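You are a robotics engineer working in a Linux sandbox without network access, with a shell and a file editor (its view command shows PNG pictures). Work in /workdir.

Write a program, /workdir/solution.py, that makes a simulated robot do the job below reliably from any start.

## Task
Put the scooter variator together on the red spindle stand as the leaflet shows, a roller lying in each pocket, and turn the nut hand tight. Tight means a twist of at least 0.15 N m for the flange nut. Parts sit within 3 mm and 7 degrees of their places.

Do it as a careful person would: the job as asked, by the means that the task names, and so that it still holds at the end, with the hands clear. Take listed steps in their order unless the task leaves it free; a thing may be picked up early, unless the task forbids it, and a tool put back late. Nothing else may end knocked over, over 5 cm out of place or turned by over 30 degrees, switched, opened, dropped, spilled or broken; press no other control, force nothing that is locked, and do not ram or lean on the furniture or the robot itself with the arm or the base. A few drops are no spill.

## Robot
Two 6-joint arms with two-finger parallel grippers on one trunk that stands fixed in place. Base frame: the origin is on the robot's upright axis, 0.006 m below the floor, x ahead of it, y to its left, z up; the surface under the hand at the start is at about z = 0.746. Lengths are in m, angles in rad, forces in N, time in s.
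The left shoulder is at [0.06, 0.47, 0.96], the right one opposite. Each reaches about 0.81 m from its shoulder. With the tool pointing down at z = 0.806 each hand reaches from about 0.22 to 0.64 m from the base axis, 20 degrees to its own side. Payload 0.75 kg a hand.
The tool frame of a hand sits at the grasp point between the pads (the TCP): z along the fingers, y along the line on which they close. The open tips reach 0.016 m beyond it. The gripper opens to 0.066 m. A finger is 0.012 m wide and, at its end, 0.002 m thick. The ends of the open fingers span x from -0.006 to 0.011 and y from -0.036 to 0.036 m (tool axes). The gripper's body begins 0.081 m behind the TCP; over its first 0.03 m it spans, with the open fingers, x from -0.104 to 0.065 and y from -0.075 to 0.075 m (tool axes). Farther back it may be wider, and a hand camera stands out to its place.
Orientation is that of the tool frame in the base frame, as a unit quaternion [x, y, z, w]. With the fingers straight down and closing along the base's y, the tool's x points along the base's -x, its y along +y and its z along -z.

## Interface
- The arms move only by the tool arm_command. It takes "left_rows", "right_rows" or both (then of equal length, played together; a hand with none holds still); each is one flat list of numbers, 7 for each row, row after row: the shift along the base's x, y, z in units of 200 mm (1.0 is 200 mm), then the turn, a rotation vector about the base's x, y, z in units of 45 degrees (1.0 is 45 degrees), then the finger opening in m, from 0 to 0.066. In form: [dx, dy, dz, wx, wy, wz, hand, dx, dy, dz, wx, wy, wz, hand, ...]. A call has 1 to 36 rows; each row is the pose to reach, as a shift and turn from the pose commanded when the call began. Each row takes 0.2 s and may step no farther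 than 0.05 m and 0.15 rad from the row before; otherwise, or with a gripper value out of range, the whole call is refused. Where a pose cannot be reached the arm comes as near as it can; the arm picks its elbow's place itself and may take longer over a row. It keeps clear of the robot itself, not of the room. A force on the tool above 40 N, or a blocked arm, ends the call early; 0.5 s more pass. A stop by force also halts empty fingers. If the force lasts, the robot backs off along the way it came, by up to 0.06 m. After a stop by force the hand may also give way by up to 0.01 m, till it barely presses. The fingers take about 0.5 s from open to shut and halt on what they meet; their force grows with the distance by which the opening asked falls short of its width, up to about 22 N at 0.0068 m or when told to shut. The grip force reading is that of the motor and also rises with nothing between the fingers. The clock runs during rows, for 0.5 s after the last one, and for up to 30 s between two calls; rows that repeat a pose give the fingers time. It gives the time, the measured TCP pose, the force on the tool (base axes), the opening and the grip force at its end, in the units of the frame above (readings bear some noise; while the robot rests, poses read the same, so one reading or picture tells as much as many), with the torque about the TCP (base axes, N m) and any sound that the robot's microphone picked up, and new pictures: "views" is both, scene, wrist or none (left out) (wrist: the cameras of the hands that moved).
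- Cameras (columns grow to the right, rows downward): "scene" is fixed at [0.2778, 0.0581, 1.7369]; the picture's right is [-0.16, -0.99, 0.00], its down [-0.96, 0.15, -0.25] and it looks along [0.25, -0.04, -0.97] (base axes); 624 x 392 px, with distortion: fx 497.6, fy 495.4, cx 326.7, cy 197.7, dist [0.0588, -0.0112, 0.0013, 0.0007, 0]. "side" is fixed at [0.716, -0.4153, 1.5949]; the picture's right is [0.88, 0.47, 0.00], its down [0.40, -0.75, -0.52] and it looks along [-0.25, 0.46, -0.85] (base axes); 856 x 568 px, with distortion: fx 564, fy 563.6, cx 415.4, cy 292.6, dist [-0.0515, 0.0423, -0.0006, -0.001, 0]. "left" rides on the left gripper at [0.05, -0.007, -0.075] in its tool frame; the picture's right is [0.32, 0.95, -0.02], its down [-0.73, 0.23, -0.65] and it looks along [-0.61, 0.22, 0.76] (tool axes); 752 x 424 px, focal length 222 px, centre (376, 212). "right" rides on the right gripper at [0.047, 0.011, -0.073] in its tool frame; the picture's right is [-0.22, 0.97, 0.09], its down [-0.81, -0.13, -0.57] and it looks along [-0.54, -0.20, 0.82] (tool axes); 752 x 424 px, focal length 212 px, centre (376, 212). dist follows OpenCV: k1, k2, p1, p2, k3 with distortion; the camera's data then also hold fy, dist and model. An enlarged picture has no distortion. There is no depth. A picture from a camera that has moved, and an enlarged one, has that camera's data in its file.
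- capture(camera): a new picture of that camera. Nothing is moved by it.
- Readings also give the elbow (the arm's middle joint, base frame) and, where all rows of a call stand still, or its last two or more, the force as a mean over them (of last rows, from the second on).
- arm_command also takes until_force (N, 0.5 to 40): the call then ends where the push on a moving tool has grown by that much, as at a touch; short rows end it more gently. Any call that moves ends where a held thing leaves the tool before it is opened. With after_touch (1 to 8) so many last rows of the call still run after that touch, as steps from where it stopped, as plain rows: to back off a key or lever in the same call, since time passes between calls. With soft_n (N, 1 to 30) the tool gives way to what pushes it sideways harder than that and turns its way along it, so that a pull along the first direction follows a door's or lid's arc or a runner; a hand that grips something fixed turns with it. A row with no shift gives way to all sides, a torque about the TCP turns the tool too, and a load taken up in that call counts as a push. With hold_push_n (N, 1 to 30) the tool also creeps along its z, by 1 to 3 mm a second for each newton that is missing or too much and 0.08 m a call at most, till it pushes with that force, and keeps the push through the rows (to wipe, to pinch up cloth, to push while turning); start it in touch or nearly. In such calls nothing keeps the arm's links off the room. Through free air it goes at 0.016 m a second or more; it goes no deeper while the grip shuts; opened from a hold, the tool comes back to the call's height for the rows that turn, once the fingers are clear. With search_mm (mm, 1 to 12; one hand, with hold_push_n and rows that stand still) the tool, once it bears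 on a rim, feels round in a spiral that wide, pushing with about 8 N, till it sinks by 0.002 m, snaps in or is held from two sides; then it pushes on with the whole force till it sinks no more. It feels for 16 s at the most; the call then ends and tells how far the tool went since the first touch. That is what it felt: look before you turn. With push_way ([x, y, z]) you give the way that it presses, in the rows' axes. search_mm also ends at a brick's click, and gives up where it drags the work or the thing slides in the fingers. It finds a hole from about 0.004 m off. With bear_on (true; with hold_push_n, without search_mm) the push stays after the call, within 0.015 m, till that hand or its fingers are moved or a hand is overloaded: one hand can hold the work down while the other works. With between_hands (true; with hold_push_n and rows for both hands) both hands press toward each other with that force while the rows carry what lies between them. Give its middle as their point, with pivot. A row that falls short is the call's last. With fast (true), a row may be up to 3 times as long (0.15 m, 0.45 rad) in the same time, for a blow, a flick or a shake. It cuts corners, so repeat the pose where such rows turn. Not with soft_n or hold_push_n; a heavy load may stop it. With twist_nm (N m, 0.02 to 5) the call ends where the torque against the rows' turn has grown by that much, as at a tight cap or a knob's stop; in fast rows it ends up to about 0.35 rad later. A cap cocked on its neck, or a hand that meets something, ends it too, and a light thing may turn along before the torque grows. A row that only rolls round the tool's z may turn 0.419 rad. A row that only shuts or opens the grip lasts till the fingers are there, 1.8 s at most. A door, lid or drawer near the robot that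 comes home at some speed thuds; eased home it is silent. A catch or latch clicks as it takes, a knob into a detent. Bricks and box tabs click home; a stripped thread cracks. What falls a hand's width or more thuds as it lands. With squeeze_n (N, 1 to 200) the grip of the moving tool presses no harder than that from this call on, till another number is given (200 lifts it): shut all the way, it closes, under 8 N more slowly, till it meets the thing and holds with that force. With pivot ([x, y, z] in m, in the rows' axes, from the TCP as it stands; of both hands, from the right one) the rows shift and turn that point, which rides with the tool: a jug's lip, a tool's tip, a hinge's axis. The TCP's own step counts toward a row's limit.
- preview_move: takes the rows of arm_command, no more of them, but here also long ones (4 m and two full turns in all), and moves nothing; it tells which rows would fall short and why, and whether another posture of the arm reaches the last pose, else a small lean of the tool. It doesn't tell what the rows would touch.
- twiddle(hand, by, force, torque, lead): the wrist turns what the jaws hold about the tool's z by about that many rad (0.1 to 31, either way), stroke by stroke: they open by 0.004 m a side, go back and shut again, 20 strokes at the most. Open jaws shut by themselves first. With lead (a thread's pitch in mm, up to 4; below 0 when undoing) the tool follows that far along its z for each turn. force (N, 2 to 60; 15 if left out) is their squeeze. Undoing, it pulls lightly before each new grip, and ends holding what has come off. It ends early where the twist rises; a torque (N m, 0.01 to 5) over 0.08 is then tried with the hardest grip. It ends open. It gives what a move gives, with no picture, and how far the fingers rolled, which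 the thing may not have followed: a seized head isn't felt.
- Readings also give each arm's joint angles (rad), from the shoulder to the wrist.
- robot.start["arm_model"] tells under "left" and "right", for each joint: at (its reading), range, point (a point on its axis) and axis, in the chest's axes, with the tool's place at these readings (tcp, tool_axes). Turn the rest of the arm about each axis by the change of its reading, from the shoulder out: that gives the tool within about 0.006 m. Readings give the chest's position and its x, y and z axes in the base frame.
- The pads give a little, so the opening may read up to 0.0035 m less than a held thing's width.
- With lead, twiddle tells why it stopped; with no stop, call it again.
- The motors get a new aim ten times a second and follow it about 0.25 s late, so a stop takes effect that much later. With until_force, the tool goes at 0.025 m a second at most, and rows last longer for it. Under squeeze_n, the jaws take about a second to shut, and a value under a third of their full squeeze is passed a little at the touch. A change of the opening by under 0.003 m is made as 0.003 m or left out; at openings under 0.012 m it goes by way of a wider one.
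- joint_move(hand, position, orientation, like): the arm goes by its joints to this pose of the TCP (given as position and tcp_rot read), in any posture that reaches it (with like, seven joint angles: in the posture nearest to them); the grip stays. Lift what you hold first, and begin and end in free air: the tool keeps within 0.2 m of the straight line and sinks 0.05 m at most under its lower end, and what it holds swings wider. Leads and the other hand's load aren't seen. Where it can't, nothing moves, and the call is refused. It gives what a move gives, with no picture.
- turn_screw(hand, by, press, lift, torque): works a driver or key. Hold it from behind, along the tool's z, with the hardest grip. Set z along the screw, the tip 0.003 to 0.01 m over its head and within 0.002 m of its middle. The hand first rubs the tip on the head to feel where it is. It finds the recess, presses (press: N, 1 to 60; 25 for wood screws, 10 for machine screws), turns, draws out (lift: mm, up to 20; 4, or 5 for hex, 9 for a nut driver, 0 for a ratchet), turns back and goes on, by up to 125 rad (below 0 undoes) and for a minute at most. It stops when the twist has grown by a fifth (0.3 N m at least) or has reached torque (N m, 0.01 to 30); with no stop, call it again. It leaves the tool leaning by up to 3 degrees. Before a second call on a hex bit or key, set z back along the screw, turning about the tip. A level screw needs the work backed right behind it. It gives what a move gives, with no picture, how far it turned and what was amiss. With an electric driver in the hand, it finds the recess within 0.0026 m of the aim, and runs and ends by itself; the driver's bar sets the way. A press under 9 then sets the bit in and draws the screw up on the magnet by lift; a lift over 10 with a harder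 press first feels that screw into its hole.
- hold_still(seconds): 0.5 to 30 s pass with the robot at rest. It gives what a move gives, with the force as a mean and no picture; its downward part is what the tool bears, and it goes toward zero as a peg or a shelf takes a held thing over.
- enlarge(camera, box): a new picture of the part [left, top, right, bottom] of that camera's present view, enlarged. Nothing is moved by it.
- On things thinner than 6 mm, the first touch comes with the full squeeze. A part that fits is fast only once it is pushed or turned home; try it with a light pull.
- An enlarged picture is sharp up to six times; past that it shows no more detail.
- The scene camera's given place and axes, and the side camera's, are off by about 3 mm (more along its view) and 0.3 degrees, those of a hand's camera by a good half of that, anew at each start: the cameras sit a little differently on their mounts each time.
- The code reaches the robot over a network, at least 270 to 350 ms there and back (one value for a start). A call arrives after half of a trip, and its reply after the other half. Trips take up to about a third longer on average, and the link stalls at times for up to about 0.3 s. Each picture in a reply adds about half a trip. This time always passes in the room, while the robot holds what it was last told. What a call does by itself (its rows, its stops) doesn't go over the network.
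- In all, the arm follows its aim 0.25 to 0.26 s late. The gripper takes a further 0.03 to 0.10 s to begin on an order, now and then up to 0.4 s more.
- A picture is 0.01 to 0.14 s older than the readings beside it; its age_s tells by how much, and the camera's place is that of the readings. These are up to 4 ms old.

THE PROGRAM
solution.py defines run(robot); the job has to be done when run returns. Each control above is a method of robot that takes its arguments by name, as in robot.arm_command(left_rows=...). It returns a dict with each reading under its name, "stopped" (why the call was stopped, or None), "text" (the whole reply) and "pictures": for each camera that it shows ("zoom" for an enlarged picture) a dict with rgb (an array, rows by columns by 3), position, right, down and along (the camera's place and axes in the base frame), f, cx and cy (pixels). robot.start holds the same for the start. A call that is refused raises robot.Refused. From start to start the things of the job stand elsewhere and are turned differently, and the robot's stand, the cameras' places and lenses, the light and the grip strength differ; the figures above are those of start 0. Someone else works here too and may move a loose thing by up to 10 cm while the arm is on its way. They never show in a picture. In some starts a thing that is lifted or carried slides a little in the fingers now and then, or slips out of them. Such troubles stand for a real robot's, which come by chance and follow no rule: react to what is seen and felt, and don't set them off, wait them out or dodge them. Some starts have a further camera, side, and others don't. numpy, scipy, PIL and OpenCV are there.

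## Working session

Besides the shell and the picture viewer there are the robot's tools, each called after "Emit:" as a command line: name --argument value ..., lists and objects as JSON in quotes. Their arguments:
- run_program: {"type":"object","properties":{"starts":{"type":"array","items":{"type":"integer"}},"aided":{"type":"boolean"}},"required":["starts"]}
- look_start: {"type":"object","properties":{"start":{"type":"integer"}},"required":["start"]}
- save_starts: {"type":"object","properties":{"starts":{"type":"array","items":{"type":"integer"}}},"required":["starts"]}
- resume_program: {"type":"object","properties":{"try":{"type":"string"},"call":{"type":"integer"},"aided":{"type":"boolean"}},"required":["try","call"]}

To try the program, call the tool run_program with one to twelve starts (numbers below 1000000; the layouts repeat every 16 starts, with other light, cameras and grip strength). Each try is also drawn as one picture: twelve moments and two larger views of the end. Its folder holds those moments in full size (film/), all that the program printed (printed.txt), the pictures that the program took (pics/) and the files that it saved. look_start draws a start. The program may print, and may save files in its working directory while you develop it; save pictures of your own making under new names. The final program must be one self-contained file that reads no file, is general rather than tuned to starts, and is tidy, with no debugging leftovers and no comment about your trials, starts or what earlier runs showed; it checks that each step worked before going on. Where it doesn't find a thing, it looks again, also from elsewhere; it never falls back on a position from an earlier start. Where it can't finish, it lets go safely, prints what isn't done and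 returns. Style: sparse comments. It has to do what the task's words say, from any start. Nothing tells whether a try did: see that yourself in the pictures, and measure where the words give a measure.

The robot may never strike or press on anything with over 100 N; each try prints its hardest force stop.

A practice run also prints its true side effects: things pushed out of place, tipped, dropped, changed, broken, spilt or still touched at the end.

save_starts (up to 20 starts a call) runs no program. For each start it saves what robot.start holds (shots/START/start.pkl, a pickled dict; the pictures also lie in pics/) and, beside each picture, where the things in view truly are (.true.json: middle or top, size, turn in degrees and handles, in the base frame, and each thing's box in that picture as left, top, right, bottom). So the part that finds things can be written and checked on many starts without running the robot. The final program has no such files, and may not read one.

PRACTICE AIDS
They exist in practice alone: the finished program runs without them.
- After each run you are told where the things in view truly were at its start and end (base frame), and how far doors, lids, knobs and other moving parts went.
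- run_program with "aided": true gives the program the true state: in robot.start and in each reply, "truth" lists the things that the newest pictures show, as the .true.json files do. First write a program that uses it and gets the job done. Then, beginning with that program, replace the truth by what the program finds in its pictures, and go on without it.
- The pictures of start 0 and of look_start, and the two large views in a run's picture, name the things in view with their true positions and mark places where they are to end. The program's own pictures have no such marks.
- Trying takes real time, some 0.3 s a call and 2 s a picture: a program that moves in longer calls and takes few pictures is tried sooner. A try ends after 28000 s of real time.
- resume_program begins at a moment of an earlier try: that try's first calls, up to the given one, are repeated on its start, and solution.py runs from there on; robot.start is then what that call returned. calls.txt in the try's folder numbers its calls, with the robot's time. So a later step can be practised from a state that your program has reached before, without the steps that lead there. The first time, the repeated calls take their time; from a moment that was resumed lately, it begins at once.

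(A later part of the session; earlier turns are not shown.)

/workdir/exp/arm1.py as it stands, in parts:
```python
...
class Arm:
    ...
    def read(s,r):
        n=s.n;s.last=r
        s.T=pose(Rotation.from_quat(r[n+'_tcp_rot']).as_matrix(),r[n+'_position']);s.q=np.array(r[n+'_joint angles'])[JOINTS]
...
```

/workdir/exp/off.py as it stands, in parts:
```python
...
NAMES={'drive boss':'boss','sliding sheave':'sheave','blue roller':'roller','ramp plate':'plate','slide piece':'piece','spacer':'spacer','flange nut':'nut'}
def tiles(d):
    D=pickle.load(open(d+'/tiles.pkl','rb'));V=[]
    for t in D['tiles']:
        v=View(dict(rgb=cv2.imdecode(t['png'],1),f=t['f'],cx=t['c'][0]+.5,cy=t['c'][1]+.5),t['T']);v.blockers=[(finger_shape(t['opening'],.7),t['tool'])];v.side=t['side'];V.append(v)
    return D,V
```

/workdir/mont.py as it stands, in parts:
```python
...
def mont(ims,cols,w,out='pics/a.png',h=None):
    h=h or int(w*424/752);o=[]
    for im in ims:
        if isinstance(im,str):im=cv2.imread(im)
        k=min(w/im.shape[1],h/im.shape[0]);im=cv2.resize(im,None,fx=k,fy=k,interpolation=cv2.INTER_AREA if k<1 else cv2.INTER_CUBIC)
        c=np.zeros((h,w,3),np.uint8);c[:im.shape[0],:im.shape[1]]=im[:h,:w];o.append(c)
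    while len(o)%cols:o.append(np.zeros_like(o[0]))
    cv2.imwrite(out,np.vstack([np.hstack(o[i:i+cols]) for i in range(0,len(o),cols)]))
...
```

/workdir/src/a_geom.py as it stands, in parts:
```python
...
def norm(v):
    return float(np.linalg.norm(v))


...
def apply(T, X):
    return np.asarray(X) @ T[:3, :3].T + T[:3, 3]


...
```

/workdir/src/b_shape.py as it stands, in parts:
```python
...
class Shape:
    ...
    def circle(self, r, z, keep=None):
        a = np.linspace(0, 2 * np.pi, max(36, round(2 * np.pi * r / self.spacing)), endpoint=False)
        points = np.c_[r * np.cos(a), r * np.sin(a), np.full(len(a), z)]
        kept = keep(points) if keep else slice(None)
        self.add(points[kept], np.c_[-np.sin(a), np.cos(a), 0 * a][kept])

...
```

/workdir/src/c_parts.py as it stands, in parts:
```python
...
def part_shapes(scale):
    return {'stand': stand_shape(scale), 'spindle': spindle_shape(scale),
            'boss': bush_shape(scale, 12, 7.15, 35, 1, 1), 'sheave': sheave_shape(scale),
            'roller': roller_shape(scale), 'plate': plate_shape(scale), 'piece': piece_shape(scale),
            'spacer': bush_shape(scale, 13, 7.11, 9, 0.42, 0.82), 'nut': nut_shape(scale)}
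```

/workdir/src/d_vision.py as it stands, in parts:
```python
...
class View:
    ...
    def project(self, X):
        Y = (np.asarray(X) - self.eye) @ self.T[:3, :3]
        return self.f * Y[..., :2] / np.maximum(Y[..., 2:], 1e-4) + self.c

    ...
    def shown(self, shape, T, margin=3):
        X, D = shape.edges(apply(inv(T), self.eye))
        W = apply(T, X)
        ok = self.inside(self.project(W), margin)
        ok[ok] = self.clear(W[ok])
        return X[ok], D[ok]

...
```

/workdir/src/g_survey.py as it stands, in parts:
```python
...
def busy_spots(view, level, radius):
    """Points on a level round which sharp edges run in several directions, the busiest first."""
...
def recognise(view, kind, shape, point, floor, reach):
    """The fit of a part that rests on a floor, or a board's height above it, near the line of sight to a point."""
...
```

```bash
cd /workdir && cat src/h_job.py
```

```text
# ---------------------------------------------------------------- the job

WORK_PLACE = np.array([0.32, 0.0])
STEPS = ['boss', 'sheave'] + ['roller'] * 6 + ['plate'] + ['piece'] * 3 + ['spacer', 'nut']
LEVEL = {'boss': 25, 'sheave': 25, 'roller': 47, 'plate': 60, 'piece': 54.5, 'spacer': 76, 'nut': 85}
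ENTRIES = {'boss': [71], 'sheave': [71, 35], 'roller': [12], 'plate': [36, 20], 'piece': [17.5, 8],
           'spacer': [20, 4], 'nut': [11]}
WIDTH = {'boss': 24, 'sheave': 32.4, 'roller': 14, 'plate': 26, 'piece': 19, 'spacer': 26, 'nut': 19}
PINCH = {'boss': (0, 0, 27), 'sheave': (0, 0, 27), 'roller': (0, 0, 0), 'plate': (0, 0, 10), 'piece': (-0.5, 0, 11.5),
         'spacer': (0, 0, 5), 'nut': (0, 0, 6)}
LEAN = {'boss': 42, 'sheave': 20, 'roller': 90, 'plate': 38, 'piece': 15, 'spacer': 30, 'nut': 3}
RESTS = {'boss': [EZ, EX], 'sheave': [EZ], 'roller': [EX, EZ], 'plate': [EZ], 'spacer': [EZ, EX],
         'piece': [EZ, EX, -EX, EY, -EY, -EZ], 'nut': [EZ, unit(np.array([1, 0, -0.28])), -EZ]}
ROUND = ('boss', 'roller', 'spacer')


class Part:
    def __init__(self, kind, T):
        self.kind, self.T = kind, T
        self.hold = self.seat = None


class Job:
    def __init__(self, robot):
        self.robot = robot
        self.arms = [Arm(robot, 'left'), Arm(robot, 'right')]
        self.rescale(NOMINAL_SCALE)
        self.loose, self.fitted, self.held = [], [], None
        self.arm, self.stand, self.spin, self.table = self.arms[0], None, 0.0, 0.746
        self.sightings, self.stand_places = [], []

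    def rescale(self, scale):
        self.scale, self.k, self.shapes = scale, scale * MM, part_shapes(scale)

    @property
    def axle(self):
        """The stand's frame, turned with the sheave."""
        return pose(rot(EZ * self.spin), self.stand[:3, 3])

    def on_stand(self, kind):
        return [part for part in self.fitted if part.kind == kind]

    def middle(self, part):
        return apply(part.T, self.shapes[part.kind].centre)

    # ------------------------------------------------------------ getting about

    def park(self, arm):
        self.travel(arm, pose(attitude(-arm.sign * 70 * DEG), [0.2, arm.sign * 0.33, 1.0]))

    def travel(self, arm, T, height=0.16, step=0.026):
        def raised(A):
            return arm.within_reach(shifted(A, EZ * max(0, self.table + height - A[2, 3])), 0.012)

        if arm.T[2, 3] < self.table + height - 0.01:
            arm.line(raised(arm.T), 0.7 * step)
        arm.swing(raised(T), step)
        if norm(gap(arm.T, T)[:3]) > 0.01:
            arm.line(T, 0.6 * step)

    def facing(self, arm, point, distance, turn=0.0, tilt=0.0):
        while tilt < 65 * DEG:
            R = attitude(arm.bearing(point), tilt) @ rot(EZ * turn)
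            T = pose(R, point - R @ (TIP + EZ * distance))
            if arm.slack(T) > 0.025:
                return T
            tilt += 3 * DEG
        raise Trouble('a place to look at is out of reach')

    def overlook(self, arm, point, radius):
        """A picture of a spot from well above, with the fingers out of the way."""
        for tilt in np.arange(0, 65, 3) * DEG:
            R = attitude(arm.bearing(point), tilt)
            T = pose(R, point - R @ (arm.mount[:3, 3] + 0.32 * rot(-EY * 13 * DEG) @ EZ))
            if arm.slack(T) > 0.03:
                break
        self.travel(arm, T)
        return arm.look(point, radius)

    # ------------------------------------------------------------ the stand

    def assembly(self, but=None):
        foot = (self.shapes['spindle'], np.eye(4)) if self.on_stand('sheave') else (self.shapes['stand'], np.eye(4))
        return Group([foot] + [(self.shapes[p.kind], p.seat) for p in self.fitted if p.kind != 'roller' and p is not but])

    def note_stand(self, T):
        self.spin = heading(T[:3, 0])
        self.stand = pose(self.stand[:3, :3] if self.on_stand('sheave') else rot(EZ * self.spin), T[:3, 3])
        for part in self.fitted:
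            part.T = self.axle @ part.seat

    def find_stand(self, arm):
        near = [] if self.stand is None else [self.stand[:2, 3]]
        for x, y in near + [(0.5, 0), (0.38, 0), (0.6, 0), (0.5, 0.15), (0.5, -0.15), (0.28, 0)]:
            wide = self.overlook(arm, np.array([x, y, self.table]), 1)
            for point in red_patches(wide, self.table + 0.015)[:3]:
                view = arm.look(point + 0.015 * EZ, 0.1)
                guesses = [pose(rot(EZ * a * DEG), wide.on_level(wide.project(point), point[2] + z) - 0.015 * EZ)
                           for a in range(0, 120 if self.on_stand('sheave') else 90, 5) for z in (-0.024, 0, 0.024)]
                fit = locate(view, self.assembly(), guesses, 0.04, stiffness(0.03, 5 * DEG), 8)
                if fit.score > 0.55 and fit.count > 150:
                    self.note_stand(fit.T)
                    return
        raise Trouble('the stand is nowhere to be seen')

    def sight_stand(self, arm, distance, turn=0.0, tilt=0.0):
        for _ in range(3):
            centre = apply(self.stand, (0, 0, 0.03))
            self.travel(arm, self.facing(arm, centre, distance, turn, tilt))
            first = not any(seen[0] is arm for seen in self.sightings)
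            view = arm.look(centre, 0.1 if first else 0.085)
            guesses = [self.stand @ spun(a * DEG, z) for a in range(-12, 13, 4) for z in (-0.01, 0, 0.01)]
            fit = locate(view, self.shapes['stand'], guesses, 0.06 if first else 0.03, stiffness(0.03, 5 * DEG))
            if fit.score > 0.55:
                seen = inv(view.T) @ fit.T
                seen[:3, 3] /= self.scale
                self.sightings.append((arm, arm.q, seen, len(self.stand_places) - 1))
                return self.calibrate()
            self.find_stand(arm)
            self.stand_places.append(self.stand)
        raise Trouble('the stand does not show clearly')

    def calibrate(self):
        """Fits the joints' offsets, the parts' scale and the stand's places to all sightings of the stand."""
        def take(x):
            for arm, own in zip(self.arms, x[2:30].reshape(2, 14)):
                arm.offsets, arm.shift = own[:6] * [0.7, 0.7, 0.7, 2.5, 2.5, 4] * DEG, own[6:9] * 5 * MM
                arm.bend = moved(np.eye(4), np.r_[own[9:12] * 1.2 * MM, own[12:] * 0.4 * DEG, 0])
            places = [moved(T, np.r_[own[:2] * 0.1, self.table + 0.05 * x[1] - T[2, 3], 0, 0, own[2]])
                      for T, own in zip(self.stand_places, x[30:].reshape(-1, 3))]
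            return NOMINAL_SCALE + 0.025 * x[0], places

        def misses(x):
            scale, places = take(x)
            gaps = [gap(places[i], arm.pose_at(q) @ arm.mount @ pose(seen[:3, :3], seen[:3, 3] * scale))
                    for arm, q, seen, i in self.sightings]
            return np.r_[np.ravel(gaps / np.repeat([0.5 * MM, 0.2 * DEG], 3)), x]

        result = least_squares(misses, np.zeros(30 + 3 * len(self.stand_places)), method='lm', xtol=1e-3, ftol=1e-3)
        scale, places = take(result.x)
        trace('cal', 2 * result.cost, scale, places[-1][:3, 3] * 1e3)
        self.rescale(scale)
        self.note_stand(places[-1])
        self.table = self.stand[2, 3]

    def drag(self, arm, goal):
        point = apply(self.stand, (0, 0, (69 if self.fitted else 38) * self.k))
        way = np.r_[goal[:2] - point[:2], 0]
        options = []
        for yaw in arm.bearing(point) + np.arange(-90, 91, 5) * DEG:
            for tilt in np.arange(0, 43, 3) * DEG:
                R, skew = attitude(yaw, tilt), abs(toward(yaw) @ unit(way))
                past = toward(yaw) * 0.014 * np.sin(tilt)
                options.append((skew + 0.5 * tilt + 3 * max(0, tilt - 33 * DEG), skew, pose(R, point + past - R @ TIP)))
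        _, skew, T = next(o for o in sorted(options, key=lambda o: o[0]) if arm.reaches(o[2]) and arm.reaches(shifted(o[2], way)))
        trace('drag', skew, angle_between(T[:3, 2], -EZ) / DEG)
        arm.order = 0.045
        self.travel(arm, shifted(T, -T[:3, 2] * 0.09))
        arm.line(shifted(T, -T[:3, 2] * 0.02))
        arm.line(T, 0.005)
        arm.settle(T, 1.5 * MM, 2 * MM, 2 * DEG)
        arm.jaws(0)
        start = arm.T
        if arm.opening > 0.008:
            self.haul(arm, way * min(1, 0.02 / max(skew, 0.01) / norm(way)))
        self.note_stand(shifted(self.axle, np.r_[gap(start, arm.T)[:2], 0]))
        self.stand_places.append(self.stand)
        arm.jaws(WIDE)
        arm.line(shifted(arm.T, -arm.T[:3, 2] * 0.09))

    def haul(self, arm, way):
        start, along, pull = arm.T, unit(way), unit(way) * 5
        for _ in range(30):
            done = gap(start, arm.T)[:3] @ along
            if done > norm(way) - 0.004:
                break
            goal = shifted(start, along * min(done + 0.025, norm(way)))
            q = arm.joints_for(goal, arm.q)
            give = arm.chain.jacobian(q)[:3].T @ pull / [43, 265, 227, 78, 37, 10.4]
            aim = arm.chain.fk(arm.lead(q, np.clip((q - arm.q) / 0.004, -1, 1)) + give)
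            arm.command([moved(arm.aim, gap(arm.aim, aim) * j / 4) for j in range(1, 5)])
            pull = pull + gap(arm.T, goal)[:3] * [80, 80, 40]
        arm.follow([arm.q], False)

    def check_stand(self, arm, *blockers):
        view = arm.look(apply(self.stand, (0, 0, 0.055)), 0.07)
        view.blockers += blockers
        guesses = [self.axle @ spun(a * DEG) for a in (-6, 0, 6)]
        fit = locate(view, self.assembly(), guesses, 0.015, stiffness(0.004, [0.3 * DEG, 0.3 * DEG, 5 * DEG]), 2)
        if fit.score < 0.45:
            raise Trouble('the stand is not where it was')
        self.note_stand(fit.T)
        return view

    def visit_stand(self, arm, *blockers):
        arm.order = WIDE
        self.travel(arm, self.facing(arm, apply(self.stand, (0, 0, 96 * self.k)), 0.045), 0.14)
        return self.check_stand(arm, *blockers)

    def use(self, arm):
        if arm is not self.arm:
            self.park(self.arm)
            self.arm = arm
            self.visit_stand(arm)
        return arm

    # ------------------------------------------------------------ choosing a grip

    def upended(self, arm, kind, T):
        """The same pose of a round part, taken with its upper or nearer end as its top and its y axis level."""
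        centre = self.shapes[kind].centre
        up = EZ - 0.3 * toward(arm.bearing(T[:3, 3]))
        z = T[:3, 2] * np.sign(T[:3, 2] @ up)
        y = unit(np.cross(z, up if z[2] > 0.99 else EZ))
        return pose(np.c_[np.cross(y, z), y, z], apply(T, centre)) @ pose(None, -centre)

    def grips(self, kind):
        """Ways to pinch a part: closing axis, width and whether the part can be put in when held so."""
        if kind == 'roller':
            return [(EZ, 14, True), (-EZ, 14, True)] + [(toward(a * DEG), 18, False) for a in range(0, 360, 30)]
        if kind == 'piece':
            return [(EY, 19, True), (-EY, 19, True), (EX, 11, False), (-EX, 11, False)]
        angles = {'nut': range(0, 360, 60), 'sheave': range(30, 360, 60)}.get(kind, range(0, 360, 15))
        return [(toward(a * DEG), WIDTH[kind], True) for a in angles]

    def seats(self, kind):
        """The free places for such a part in the axle's frame."""
        level = LEVEL[kind] * self.k
        if kind == 'roller':
            seats = [spun(a * DEG, level) @ pose(rot(EZ * flip * DEG) @ rot(-EY * 90 * DEG), EX * 28 * self.k)
                     for a in range(30, 360, 60) for flip in (90, -90)]
        elif kind == 'piece':
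            seats = [spun(a * DEG, level) @ pose(None, EX * 40.4 * self.k) for a in (0, 120, 240)]
        else:
            return [spun(a * DEG, level) for a in range(0, 360, 120 if kind == 'plate' else 15)]
        return [seat for seat in seats if all(norm(gap(seat, p.seat)[:3]) > 0.012 for p in self.on_stand(kind))]

    def strain(self, arm, T, roll=0.0):
        """How awkward a tool pose is for the arm."""
        turn, slack = wrap(heading(-T[:3, 0]) - arm.bearing(T[:3, 3])), arm.slack(T)
        return 0.05 * abs(turn - roll) + 10 * max(0, 0.022 - slack) + 10 * (abs(turn) > 2.8 or slack < 0.012)

    def best_seat(self, arm, kind, hold):
        rise, roll = EZ * (ENTRIES[kind][0] + 10) * self.k, 2.7 * (kind == 'nut')
        return min(((self.strain(arm, shifted(self.axle @ seat @ inv(hold), rise), roll), seat)
                    for seat in self.seats(kind)), key=lambda option: option[0])

    def obstacles(self, but):
        things = [('stand', self.stand)] + [(p.kind, p.T) for p in self.loose + self.fitted if p is not but]
        return np.vstack([apply(T, self.shapes[kind].points[::3]) for kind, T in things])

    def crowding(self, T, hand, obstacles):
        """What the hand lacks of a safe distance from the table and from other things."""
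        low = apply(T, HAND_CORNERS)[:, 2].min() - self.table
        return max(0, 0.004 - hand.distance(apply(inv(T), obstacles))) + 5 * max(0, 0.018 - low)

    def plan_grasp(self, arm, part):
        """The tool's pose for a grasp, the width there, and whether the part can go straight to its seat."""
        kind, options = part.kind, []
        point = apply(part.T, np.array(PINCH[kind]) * self.k) + 1.5 * MM * EZ * (kind == 'roller')
        top = part.T[:3, :3] @ RESTS[kind][0]
        for axis, width, fitting in self.grips(kind):
            y = part.T[:3, :3] @ axis
            for tilt in np.arange(-51, 52, 3) * DEG if abs(y[2]) < 0.6 else ():
                z = rot(y * tilt) @ unit(y * y[2] - EZ)
                R = np.c_[np.cross(y, z), y, z]
                T = pose(R, point - R @ (TIP * [kind != 'nut', 1, 1]))
                lean = abs(np.arcsin(z @ part.T[:3, 2])) if kind == 'roller' else angle_between(z, -top)
                direct = fitting and lean <= LEAN[kind] * DEG
                cost = lean + 0.3 * angle_between(z, -EZ) + self.strain(arm, T) + (not direct) + 0.2 * (not fitting)
                if not direct and lean < 45 * DEG:
                    cost += 0.8 * (45 * DEG - lean)
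                options.append((cost, T, width * self.k, direct))
        hands = {width: hand_shape(width + 0.01) for width in {option[2] for option in options}}
        obstacles, best, least = self.obstacles(part), None, 8
        for cost, T, width, direct in sorted(options, key=lambda option: option[0]):
            if cost > least:
                break
            cost += 150 * self.crowding(T, hands[width], obstacles)
            if cost < least and direct:
                cost += min(self.best_seat(arm, kind, self.levelled(kind, inv(T) @ part.T))[0], 2)
            if cost < least and arm.reaches(T):
                best, least = (T, width, direct), cost
        if best is None:
            raise Trouble(f'the {kind} is out of reach')
        trace('grasp', kind, least, angle_between(best[0][:3, 2], -EZ) / DEG, arm.joints_for(best[0]), best[1:], self.crowding(best[0], hands[best[1]], obstacles))
        return best

    def levelled(self, kind, hold):
        """A roller counts as turned about its axis so that the fingers come from its top."""
        return hold @ spun(heading(-hold[2, :3])) if kind == 'roller' else hold

    # ------------------------------------------------------------ picking

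    def spot(self, arm, part, reach):
        shape = self.shapes[part.kind]
        view = arm.look(self.middle(part), shape.radius * 0.85 + reach)
        guesses = [shifted(part.T, unit(view.eye - self.middle(part)) * d) for d in (-0.005, 0, 0.005)]
        fit = locate(view, shape, guesses, reach, stiffness(0.006, 10 * DEG))
        if fit.score < 0.4:
            raise Trouble(f'the {part.kind} is not where it was')
        part.T = self.upended(arm, part.kind, fit.T) if part.kind in ROUND else fit.T

    def inspect(self, arm, part):
        shape, centre = self.shapes[part.kind], self.middle(part)
        arm.order = WIDE
        self.travel(arm, self.facing(arm, centre + 0.02 * toward(arm.bearing(centre)), 0.085))
        view = arm.look(centre, shape.radius * 0.85 + 0.018)
        fit = locate(view, shape, resting_poses(part.kind, shape, view, centre, self.table), 0.018, stiffness(0.008, 10 * DEG), 12)
        if fit.score < 0.45:
            raise Trouble(f'the {part.kind} is not where it was')
        part.T = self.upended(arm, part.kind, fit.T) if part.kind in ROUND else fit.T

    def pick(self, arm, part):
        T = self.plan_grasp(arm, part)[0]
        arm.swing(shifted(T, -T[:3, 2] * 0.035 + 0.04 * EZ) if arm.slack(T) > 0.03 else shifted(T, -T[:3, 2] * 0.08))
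        arm.line(shifted(T, -T[:3, 2] * 0.035))
        self.spot(arm, part, 0.008)
        again, width, direct = self.plan_grasp(arm, part)
        if norm(gap(T, again)[3:]) > 0.4:
            arm.line(shifted(T, -T[:3, 2] * 0.08))
            arm.swing(shifted(again, -again[:3, 2] * 0.08))
        T, arm.order = again, width + 0.01
        arm.line(shifted(T, -T[:3, 2] * 0.016), 0.006)
        arm.settle(shifted(T, -T[:3, 2] * 0.016), 2 * MM, 4 * MM, 2 * DEG)
        arm.line(shifted(T, -T[:3, 2] * 0.001), 0.004)
        arm.settle(T, (0.5 if part.kind == 'nut' else 1.2) * MM, 1.2 * MM, 1.2 * DEG)
        part.hold = inv(arm.T) @ part.T
        arm.jaws(0)
        trace('shut', arm.opening * 1e3, width * 1e3, arm.reply[arm.side + '_grip_force'])
        if abs(arm.opening - width) > 0.003:
            raise Trouble(f'the grip missed the {part.kind}')
        self.held = part
        arm.line(shifted(arm.T, (EZ - arm.T[:3, 2]) * 0.012), 0.005)
        self.check_hold(arm, part)
        return direct

    def check_hold(self, arm, part):
        shape, before = self.shapes[part.kind], part.hold
        view = arm.look(apply(arm.T @ before, shape.centre), shape.radius * 0.85 + 0.008)
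        view.blockers.append((self.assembly(), self.axle))
        guesses = [arm.T @ pose(rot(EY * a * DEG), TIP) @ pose(None, -TIP) @ before for a in (-12, -6, 0, 6, 12)]
        fit = locate(view, shape, guesses, 0.006, stiffness(0.002, [3 * DEG, 10 * DEG, 5 * DEG], arm.T[:3, :3]))
        if fit.score > 0.45 and fit.count > 40:
            hold = inv(arm.T) @ fit.T
            if part.kind in ROUND:
                hold[:3, :3] = turn_onto(before[:3, 2], hold[:3, 2]) @ before[:3, :3]
            trace('hold change', gap(before, hold)[:3] * 1e3, gap(before, hold)[3:] / DEG)
            part.hold = hold
        part.hold = self.levelled(part.kind, part.hold)

    def carry(self, arm, part, T):
        """Takes the held part to a tool pose, no higher than the things on the way call for."""
        shape, obstacles = self.shapes[part.kind], self.obstacles(part)
        hang = max(A[2, 3] - apply(A @ part.hold, shape.points)[:, 2].min() for A in (arm.T, T))
        for stop in (shifted(T, np.r_[unit(arm.T[:2, 3] - T[:2, 3]) * (0.09 + shape.radius), 0]), T):
            way = np.linspace(arm.T[:2, 3], stop[:2, 3], 20)
            near = np.linalg.norm(obstacles[:, None, :2] - way, axis=2).min(1) < shape.radius + 0.025
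            height = obstacles[near, 2].max(initial=self.table + 0.025) + hang + 0.015
            if stop is not T:
                stop[2, 3] = height
            self.travel(arm, arm.within_reach(stop, 0.012), height - self.table, 0.018)

    def set_down(self, arm, part):
        """Puts the held part on the mat within easy reach, as nearly upright as the grip allows."""
        shape, obstacles, hand = self.shapes[part.kind], self.obstacles(part), hand_shape(WIDE / 2)
        spots = [np.array([x, arm.sign * y, self.table]) for x in (0.31, 0.27) for y in (0.15, 0.19, 0.24)]
        spot = max(spots, key=lambda p: min(np.linalg.norm((obstacles - p)[:, :2], axis=1).min(), shape.radius + 0.05))
        ups = [rot(EZ * a * DEG) @ up for up in RESTS[part.kind] for a in range(0, 360, 60 if part.kind == 'nut' else 360)]
        options = []
        for up in ups:
            for yaw in np.arange(0, 360, 15) * DEG:
                R = rot(EZ * yaw) @ upright(up)
                rest = pose(R, spot - R @ shape.centre * [1, 1, 0] - EZ * (shape.points @ up).min())
                T = rest @ inv(part.hold)
                if T[2, 2] < -0.55:
                    options.append((angle_between(up, ups[0]) + self.strain(arm, T) + 30 * self.crowding(T, hand, obstacles), T, rest))
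        for _, T, rest in sorted(options, key=lambda option: option[0]):
            if arm.reaches(T):
                break
        else:
            raise Trouble(f'the {part.kind} cannot be put down')
        trace('set down', angle_between(T[:3, 2], -EZ) / DEG, arm.joints_for(T), rest[2, :3])
        self.carry(arm, part, shifted(T, 0.015 * EZ))
        arm.line(shifted(T, 0.001 * EZ), 0.003)
        self.press(arm, T)
        part.T, self.held = rest, None
        arm.jaws(arm.opening + 0.012)
        arm.line(shifted(arm.T, -arm.T[:3, 2] * 0.04), 0.006)

    # ------------------------------------------------------------ placing

    def press(self, arm, T):
        """Lowers the tool to a pose, with a light push if it is held up. Returns the height that remains."""
        extra = 0.0
        while extra < 0.0085:
            high = arm.T[2, 3] - T[2, 3]
            if high < 0.0008:
                break
            goal = max(high - 0.008, 0) if not extra else max(high - 0.003, 0) - extra
            arm.line(shifted(T, EZ * goal), 0.003, learn=False)
            left = arm.T[2, 3] - T[2, 3]
            trace('press', goal * 1e3, gap(T, arm.T) * 1e3, arm.reply[arm.side + '_force'], arm.opening)
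            extra = extra + 0.003 if high - left < 0.0015 else 0.0
        return arm.T[2, 3] - T[2, 3]

    def place(self, arm, part):
        k, kind, shape = self.k, part.kind, self.shapes[part.kind]
        seat, entries = self.best_seat(arm, kind, part.hold)[1], ENTRIES[kind]

        def at(rise):
            return self.axle @ shifted(seat, EZ * rise * k) @ inv(part.hold)

        self.carry(arm, part, at(entries[0] + 12))
        ends = [rise + 3 for rise in entries[1:]] + [{'roller': 5, 'nut': 7}.get(kind, 0)]
        for entry, end in zip(entries, ends):
            for attempt in range(5):
                if attempt or kind == 'piece':
                    arm.line(at(entry + 5), 0.004)
                if attempt or entry == entries[0]:
                    self.check_hold(arm, part)
                    if kind not in ('sheave', 'plate'):
                        self.check_stand(arm, (shape, arm.T @ part.hold))
                aside = toward(attempt * 2.1) * 0.8 * MM * (attempt > 1)
                arm.settle(shifted(at(entry + 3), aside), 0.5 * MM, 1.8 * MM)
                trace('entry', entry, gap(at(entry + 3), arm.T) * 1e3, arm.reply[arm.side + '_force'])
                if self.press(arm, shifted(at(end), aside)) < 2 * MM or kind == 'nut':
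                    break
            else:
                raise Trouble(f'the {kind} does not go in')
        self.check_hold(arm, part)
        trace('before release', gap(self.axle @ seat, arm.T @ part.hold) * 1e3)
        if kind == 'nut':
            return
        self.held = None
        arm.jaws(WIDTH[kind] * k + 0.007)
        arm.line(shifted(arm.T, EZ * 0.025), 0.005)
        self.confirm(arm, part, seat)

    def confirm(self, arm, part, seat):
        shape = self.shapes[part.kind]
        view = self.visit_stand(arm, (shape, self.axle @ seat))
        if part.kind != 'roller':
            T = self.axle @ seat
            view = arm.look(apply(T, shape.centre), shape.radius * 0.85 + 0.008)
            view.blockers.append((self.assembly(), self.axle))
            guesses = [shifted(T, EZ * z * self.k) for z in [0] + ENTRIES[part.kind][1:]]
            fit = locate(view, shape, guesses, 0.004, stiffness([0.0005, 0.0005, 0.003], 5 * DEG))
            trace('RESULT', part.kind, fit.score, gap(T, fit.T)[:3] * 1e3, gap(T, fit.T)[3:] / DEG)
            if part.kind == 'sheave':
                self.spin, seat = heading(fit.T[:3, 0]), spun(0, seat[2, 3])
            if part.kind == 'plate':
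                seat = spun(heading(fit.T[:3, 0]) - self.spin, seat[2, 3])
        part.seat, part.T = seat, self.axle @ seat
        self.loose.remove(part)
        self.fitted.append(part)
```

```bash
cd /workdir && for f in dbg state main2 nut1 off s1 ed; do echo "### $f"; cat exp/$f.py; done; cat mont.py
```

```text
### dbg


# ---------------------------------------------------------------- development only
import pickle,time,traceback,os,resource
np.set_printoptions(precision=1,suppress=True,linewidth=200)
TR=open('trace.txt','w');NP=[0];NC=[0];CLOCK=[0]
def trace(*a):
    print('%d'%NC[0],*[('%.4g'%x if isinstance(x,float) else x) for x in a],file=TR,flush=True)
def overlay(view,items,text,crop=True):
    im=np.ascontiguousarray(view.rgb[...,::-1]);U=[]
    for S,T in items:
        X,D=view.shown(S,T)
        if not len(X):continue
        _,uv,n=view.outline(X,D,T);U.append(uv);off,cl=view.nearest_edges(uv,n,1.5)
        for u,o,c in zip(uv,off,cl):cv2.circle(im,tuple(np.rint(u*16).astype(int).tolist()),16,(0,255,0) if c>.3 and abs(o)<1.5 else (0,0,255),-1,cv2.LINE_AA,4)
    NP[0]+=1;text='%d %s'%(NC[0],text)
    cv2.putText(im,text,(5,24),0,.8,(0,0,0),5);cv2.putText(im,text,(5,24),0,.8,(0,255,255),2)
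    cv2.imwrite('o%04d_%03d.jpg'%(NC[0],NP[0]),im,[cv2.IMWRITE_JPEG_QUALITY,85])
JOB=[None]
def kind_of(S):return next((k for k,v in JOB[0].shapes.items() if v is S),'group')
_locate=locate
def locate(view,shape,guesses,*a,**k):
    t=time.process_time();f=_locate(view,shape,guesses,*a,**k)
    g=gap(guesses[len(guesses)//2],f.T)
    trace('  locate',kind_of(shape),'%.2f'%f.score,f.count,f.T[:3,3]*1e3,'d',g[:3]*1e3,g[3:]/DEG,'%.1fs'%(time.process_time()-t))
    overlay(view,[(shape,f.T)],'%s %.2f'%(kind_of(shape),f.score));return f
class Spy:
    def __init__(s,r):s.r=r;s.start=r.start;s.Refused=r.Refused;s.truth=r.start.get('truth')
    def __getattr__(s,n):
        def call(**k):
            try:r=getattr(s.r,n)(**k)
            except s.Refused as e:trace('REFUSED',n,e);raise
            NC[0]+=1
            if r.get('truth'):s.truth=r['truth']
            extra=[l for l in r['text'].split('\n') if not l.startswith(('time','left_','right_','chest','left joints','right joints','truth'))]
            if extra and n not in('enlarge','capture'):trace('   >',n,' | '.join(extra)[:400])
            return r
        return call
def true_parts(job,truth):
    names={'spindle stand':'stand','drive boss':'boss','sliding sheave':'sheave','blue roller':'roller','ramp plate':'plate','slide piece':'piece','spacer':'spacer','flange nut':'nut'}
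    out=[]
    for t in truth:
        k=names.get(t['name'])
        if not k:continue
        R=rot(EZ*(t['yaw']+(30 if k in('sheave','plate') else 0))*DEG)
        if t['tilt']>60:R=R@rot(EX*90*DEG)
        S=job.shapes[k];c=np.array(t['centre'])
        T=pose(R,c-R@S.centre)
        if k=='stand':T[2,3]=t['foot_top_z'][0]
        out.append(Part(k,T))
    return out
def run(robot):
    t0=time.time()
    try:
        if 'STATE' in globals():NC[0]=CALL;JOB[0]=load(Spy(robot),STATE);rest(JOB[0])
        else:JOB[0]=Job(Spy(robot));main(JOB[0])
    except Exception:
        trace(traceback.format_exc());print(traceback.format_exc().strip().split('\n')[-1][-150:])
    print('real %.0f cpu %.0f mem %.0f'%(time.time()-t0,time.process_time(),resource.getrusage(0).ru_maxrss/1e3))
### state
def save(job,name):
    for a in job.arms:a.robot=None
    r,job.robot=job.robot,None
    d={k:v for k,v in job.__dict__.items() if k not in('shapes','arms','arm','loose','fitted','held','sightings','robot')}
    d['_arms']=[{k:v for k,v in a.__dict__.items() if k not in('chain','robot','reply')} for a in job.arms]
    d['_chain']=[a.chain.__dict__ for a in job.arms]
    d['_parts']=[[p.__dict__ for p in L] for L in(job.loose,job.fitted)]
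    d['_held']=job.loose.index(job.held) if job.held else None;d['_arm']=job.arms.index(job.arm)
    d['_pics']={s:{k:v for k,v in r.start['pictures'][s].items() if k!='rgb'} for s in('left','right')}
    pickle.dump(d,open('state_%04d_%s.pkl'%(NC[0],name),'wb'))
    job.robot=r
    for a in job.arms:a.robot=r
def load(robot,blob):
    import base64,zlib
    d=pickle.loads(zlib.decompress(base64.b64decode(blob)))
    job=Job.__new__(Job);job.robot=robot
    job.__dict__.update({k:v for k,v in d.items() if k[0]!='_'});job.rescale(job.scale);job.sightings=[]
    robot.start=dict(robot.start);robot.start['pictures']={s:dict(v,rgb=np.zeros((424,752,3),np.uint8)) for s,v in d['_pics'].items()}
    def make(C,x):o=C.__new__(C);o.__dict__.update(x);return o
    job.arms=[make(Arm,dict(a,chain=make(Chain,c),robot=robot)) for a,c in zip(d['_arms'],d['_chain'])]
    job.loose,job.fitted=[[make(Part,p) for p in L] for L in d['_parts']]
    job.held=None if d['_held'] is None else job.loose[d['_held']];job.arm=job.arms[d['_arm']]
    return job
### main2
def main(job):
    P=true_parts(job,job.robot.truth);truth=job.robot.truth
    for a in job.arms:a.sync();job.park(a)
    for x in job.arms:
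        x.jaws(.035);trace(x.find_mount(),gap(x.given_mount,x.mount)*1e3);x.order=WIDE
    job.find_stand(job.arm)
    a=min(job.arms,key=lambda a:norm(a.chain.shoulder-job.stand[:3,3]))
    if a is not job.arm:job.park(job.arm);job.arm=a
    job.stand_places=[job.stand]
    job.sight_stand(a,.17);job.sight_stand(a,.10)
    off=job.stand[:3,3]-P[0].T[:3,3];trace('frame offset',off*1e3)
    for i in range(6):
        if norm(job.stand[:2,3]-WORK_PLACE)<.015:break
        job.drag(a,WORK_PLACE);job.sight_stand(a,.11)
    tiles=[]
    for x in sorted(job.arms,key=lambda x:x is not a):
        for d,t,tl in((.16,0,0),(.10,-110,0),(.10,110,0),(.12,0,25),(.085,0,0)):job.sight_stand(x,d,t*DEG,tl*DEG)
        for b,ds in((42,(.35,.47,.59,.71)),(17,(.71,.59,.47,.35))):
            for d in ds:
                p=x.chain.shoulder+toward(-x.sign*b*DEG)*d;p[2]=job.table
                v=job.overlook(x,p,.095);tiles.append(dict(side=x.side,png=cv2.imencode('.png',v.rgb)[1],f=v.f,c=v.c,T=v.T,tool=x.T,opening=x.opening))
        job.park(x)
    pickle.dump(dict(tiles=tiles,truth=truth,table=job.table,scale=job.scale,stand=job.stand),open('tiles.pkl','wb'))
    job.loose=P[1:]
    for p in job.loose:p.T=shifted(p.T,EZ*(job.table-P[0].T[2,3]))
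    job.arm=job.arms[1]
    rest(job)
def rest(job):
    for kind in STEPS[len(job.fitted):]:
        a=job.use(job.arms[kind in('roller','piece')])
        p=min((p for p in job.loose if p.kind==kind),key=lambda p:norm(p.T[:3,3]-a.chain.shoulder))
        trace('=====',kind);save(job,kind)
        for i in range(4):
            job.inspect(a,p)
            if job.pick(a,p):break
            job.set_down(a,p)
        job.place(a,p)
    save(job,'end')
### nut1
def rest(job):
    a=job.arm;p=job.held
    def rep(s):trace(s,'nut',gap(job.axle,a.T@p.hold)[:3]/job.k,'q5 %.3f'%a.q[5],a.reply['left_force'],a.reply['left_moment'],a.opening,a.reply['left_grip_force'])
    def roll(angle,step,**k):
        n=int(abs(angle)/step)+1
        a.command([a.aim@spun(angle*(i+1)/n) for i in range(n)],**k)
    def see():
        T=pose((a.T@p.hold)[:3,:3],np.r_[job.stand[:2,3],(a.T@p.hold)[2,3]])
        v=a.look(T[:3,3],.02);v.blockers.append((job.assembly(),job.axle))
        f=locate(v,job.shapes['nut'],[T@spun(x*DEG) for x in range(-30,30,10)],.005,stiffness(.003,5*DEG));trace(gap(job.axle,f.T)[:3]/job.k)
        return pose(rot(EZ*heading(f.T[:3,0])),f.T[:3,3])
    a.line(shifted(a.T,-EZ*.003),learn=False);rep('pressed')
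    for i in range(9):
        try:roll(300*DEG,.14,twist_nm=.08);rep('rolled')
        except Stopped:rep('stopped');break
        a.jaws(.03);roll(-300*DEG,.14)
        T=see()@inv(p.hold);a.settle(T,.5*MM,1*MM);rep('settled');a.jaws(0);rep('shut')
    see()
    for i in range(24):
        roll(.02,.01);rep('more')
    see();job.check_stand(a)
### off
import glob,pickle,sys,json,os
exec(''.join(open(f).read() for f in sorted(glob.glob('/workdir/src/*.py'))))
np.set_printoptions(precision=2,suppress=True,linewidth=200)
def trace(*a):pass
class Fake:
    def __init__(s,n):s.start=pickle.load(open('/workdir/shots/%d/start.pkl'%n,'rb'))
def loadpic(f):
    p=json.load(open(f+'.json'));p['rgb']=cv2.imread(f+'.png')[...,::-1];return p
NAMES={'drive boss':'boss','sliding sheave':'sheave','blue roller':'roller','ramp plate':'plate','slide piece':'piece','spacer':'spacer','flange nut':'nut'}
def tiles(d):
    D=pickle.load(open(d+'/tiles.pkl','rb'));V=[]
    for t in D['tiles']:
        v=View(dict(rgb=cv2.imdecode(t['png'],1),f=t['f'],cx=t['c'][0]+.5,cy=t['c'][1]+.5),t['T']);v.blockers=[(finger_shape(t['opening'],.7),t['tool'])];v.side=t['side'];V.append(v)
    return D,V
### s1
exec(open('/workdir/exp/off.py').read())
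import time
for d in sys.argv[1:]:
    D,V=tiles(d);S=part_shapes(D['scale']);tb=D['table']
    truth=[(NAMES[t['name']],np.array(t['centre'])) for t in D['truth'] if t['name'] in NAMES]
    t0=time.time();hit={};false=[];nc=0
    for i,v in enumerate(V):
        for kinds,r in((('sheave','plate'),.045),(('boss','nut','spacer','roller','piece'),.012)):
            for p in busy_spots(v,tb+.018,r)[:20]:
                nc+=1
                near=min(truth,key=lambda t:norm((t[1]-p)[:2]))
                if r<.02 and any(k in('sheave','plate') and norm((c-p)[:2])<.06 for k,c in truth):continue
                for k in kinds:
                    if (k in('roller','piece'))!=(v.side=='right'):continue
                    f=recognise(v,k,S[k],p,tb,.03 if r>.02 else .012)
                    if not f.score:continue
                    c=apply(f.T,S[k].centre)
                    j=[j for j,t in enumerate(truth) if t[0]==k and norm((t[1]-c)[:2])<.02]
                    j.sort(key=lambda j:norm((truth[j][1]-c)[:2]))
                    if j:hit.setdefault(j[0],[]).append((round(f.score,2),np.rint((c-truth[j[0]][1])*1e3).astype(int).tolist()))
                    else:false.append((round(f.score,2),k,i,near[0] if norm((near[1]-p)[:2])<.03 else ''))
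    print(d,nc,round(time.time()-t0))
    print([(t[0],*sorted(hit.get(j,[]))[::-1][:1]) for j,t in enumerate(truth)])
    print('  F',sum(f[0]>.5 for f in false),sorted(false)[::-1][:9])
### ed
def sub(f,a,b):
    f='/workdir/'+f;s=open(f).read();assert s.count(a)==1,(f,s.count(a),a);open(f,'w').write(s.replace(a,b))
def between(f,a,b,new):
    f='/workdir/'+f;s=open(f).read();i=s.index(a);j=s.index(b,i+1) if b else len(s);open(f,'w').write(s[:i]+new+s[j:])
import cv2,numpy as np,sys
def mont(ims,cols,w,out='pics/a.png',h=None):
    h=h or int(w*424/752);o=[]
    for im in ims:
        if isinstance(im,str):im=cv2.imread(im)
        k=min(w/im.shape[1],h/im.shape[0]);im=cv2.resize(im,None,fx=k,fy=k,interpolation=cv2.INTER_AREA if k<1 else cv2.INTER_CUBIC)
        c=np.zeros((h,w,3),np.uint8);c[:im.shape[0],:im.shape[1]]=im[:h,:w];o.append(c)
    while len(o)%cols:o.append(np.zeros_like(o[0]))
    cv2.imwrite(out,np.vstack([np.hstack(o[i:i+cols]) for i in range(0,len(o),cols)]))
if __name__=='__main__':mont(sys.argv[3:],int(sys.argv[1]),int(sys.argv[2]))
```

View /workdir/start0/pics/000_side.png

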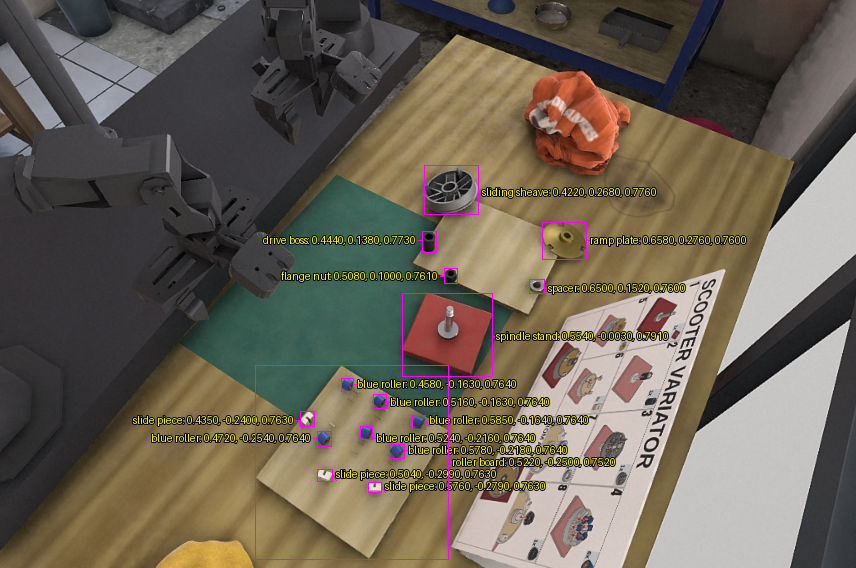

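```bash
cd /workdir && export OMP_NUM_THREADS=1 OPENBLAS_NUM_THREADS=1 && cat > exp/s2.py <<'E'
exec(open('/workdir/exp/off.py').read())
sys.path.insert(0,'/workdir');from mont import mont
d=sys.argv[1]
D,V=tiles(d);S=part_shapes(D['scale']);tb=D['table']
truth=[(NAMES[t['name']],np.array(t['centre'])) for t in D['truth'] if t['name'] in NAMES]
ims=[];rec=[]
for i,v in enumerate(V):
    im=v.rgb[...,::-1].copy()
    for kinds,r in((('sheave','plate'),.045),(('boss','nut','spacer','roller','piece'),.012)):
        for p in busy_spots(v,tb+.018,r)[:20]:
            for k in kinds:
                f=recognise(v,k,S[k],p,tb,.03 if r>.02 else .012)
                if f.score<.45:continue
                c=apply(f.T,S[k].centre)
                ok=any(t[0]==k and norm((t[1]-c)[:2])<.02 for t in truth)
                rec.append((i,k,f.T,f.score,f.share,ok))
                if f.score<.6 and not ok:continue
                X,Dd=v.shown(S[k],f.T);uv=v.project(apply(f.T,X))
                for u in uv:cv2.circle(im,tuple(np.rint(u).astype(int).tolist()),2,(0,255,0) if ok else (0,0,255),-1)
                cv2.putText(im,'%s%.2f'%(k[:2],f.score),tuple(np.rint(uv.mean(0)+[30,0]).astype(int).tolist()),0,1,(0,255,0) if ok else (0,0,255),3)
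    ims.append(im)
pickle.dump(rec,open(d+'/cands.pkl','wb'))
mont(ims,4,480,'pics/s_%s.png'%d.split('start')[1]);print(im.shape)
E
(python3 exp/s2.py runs/014_start4; python3 exp/s2.py runs/014_start2) & (python3 exp/s2.py runs/014_start6; python3 exp/s2.py runs/014_start15); wait
```

```text
(424, 752, 3)
(424, 752, 3)
(424, 752, 3)
Still running in the background as job /tmp/bash_jobs.1000/2460d1d0218f (pid 4042).
```

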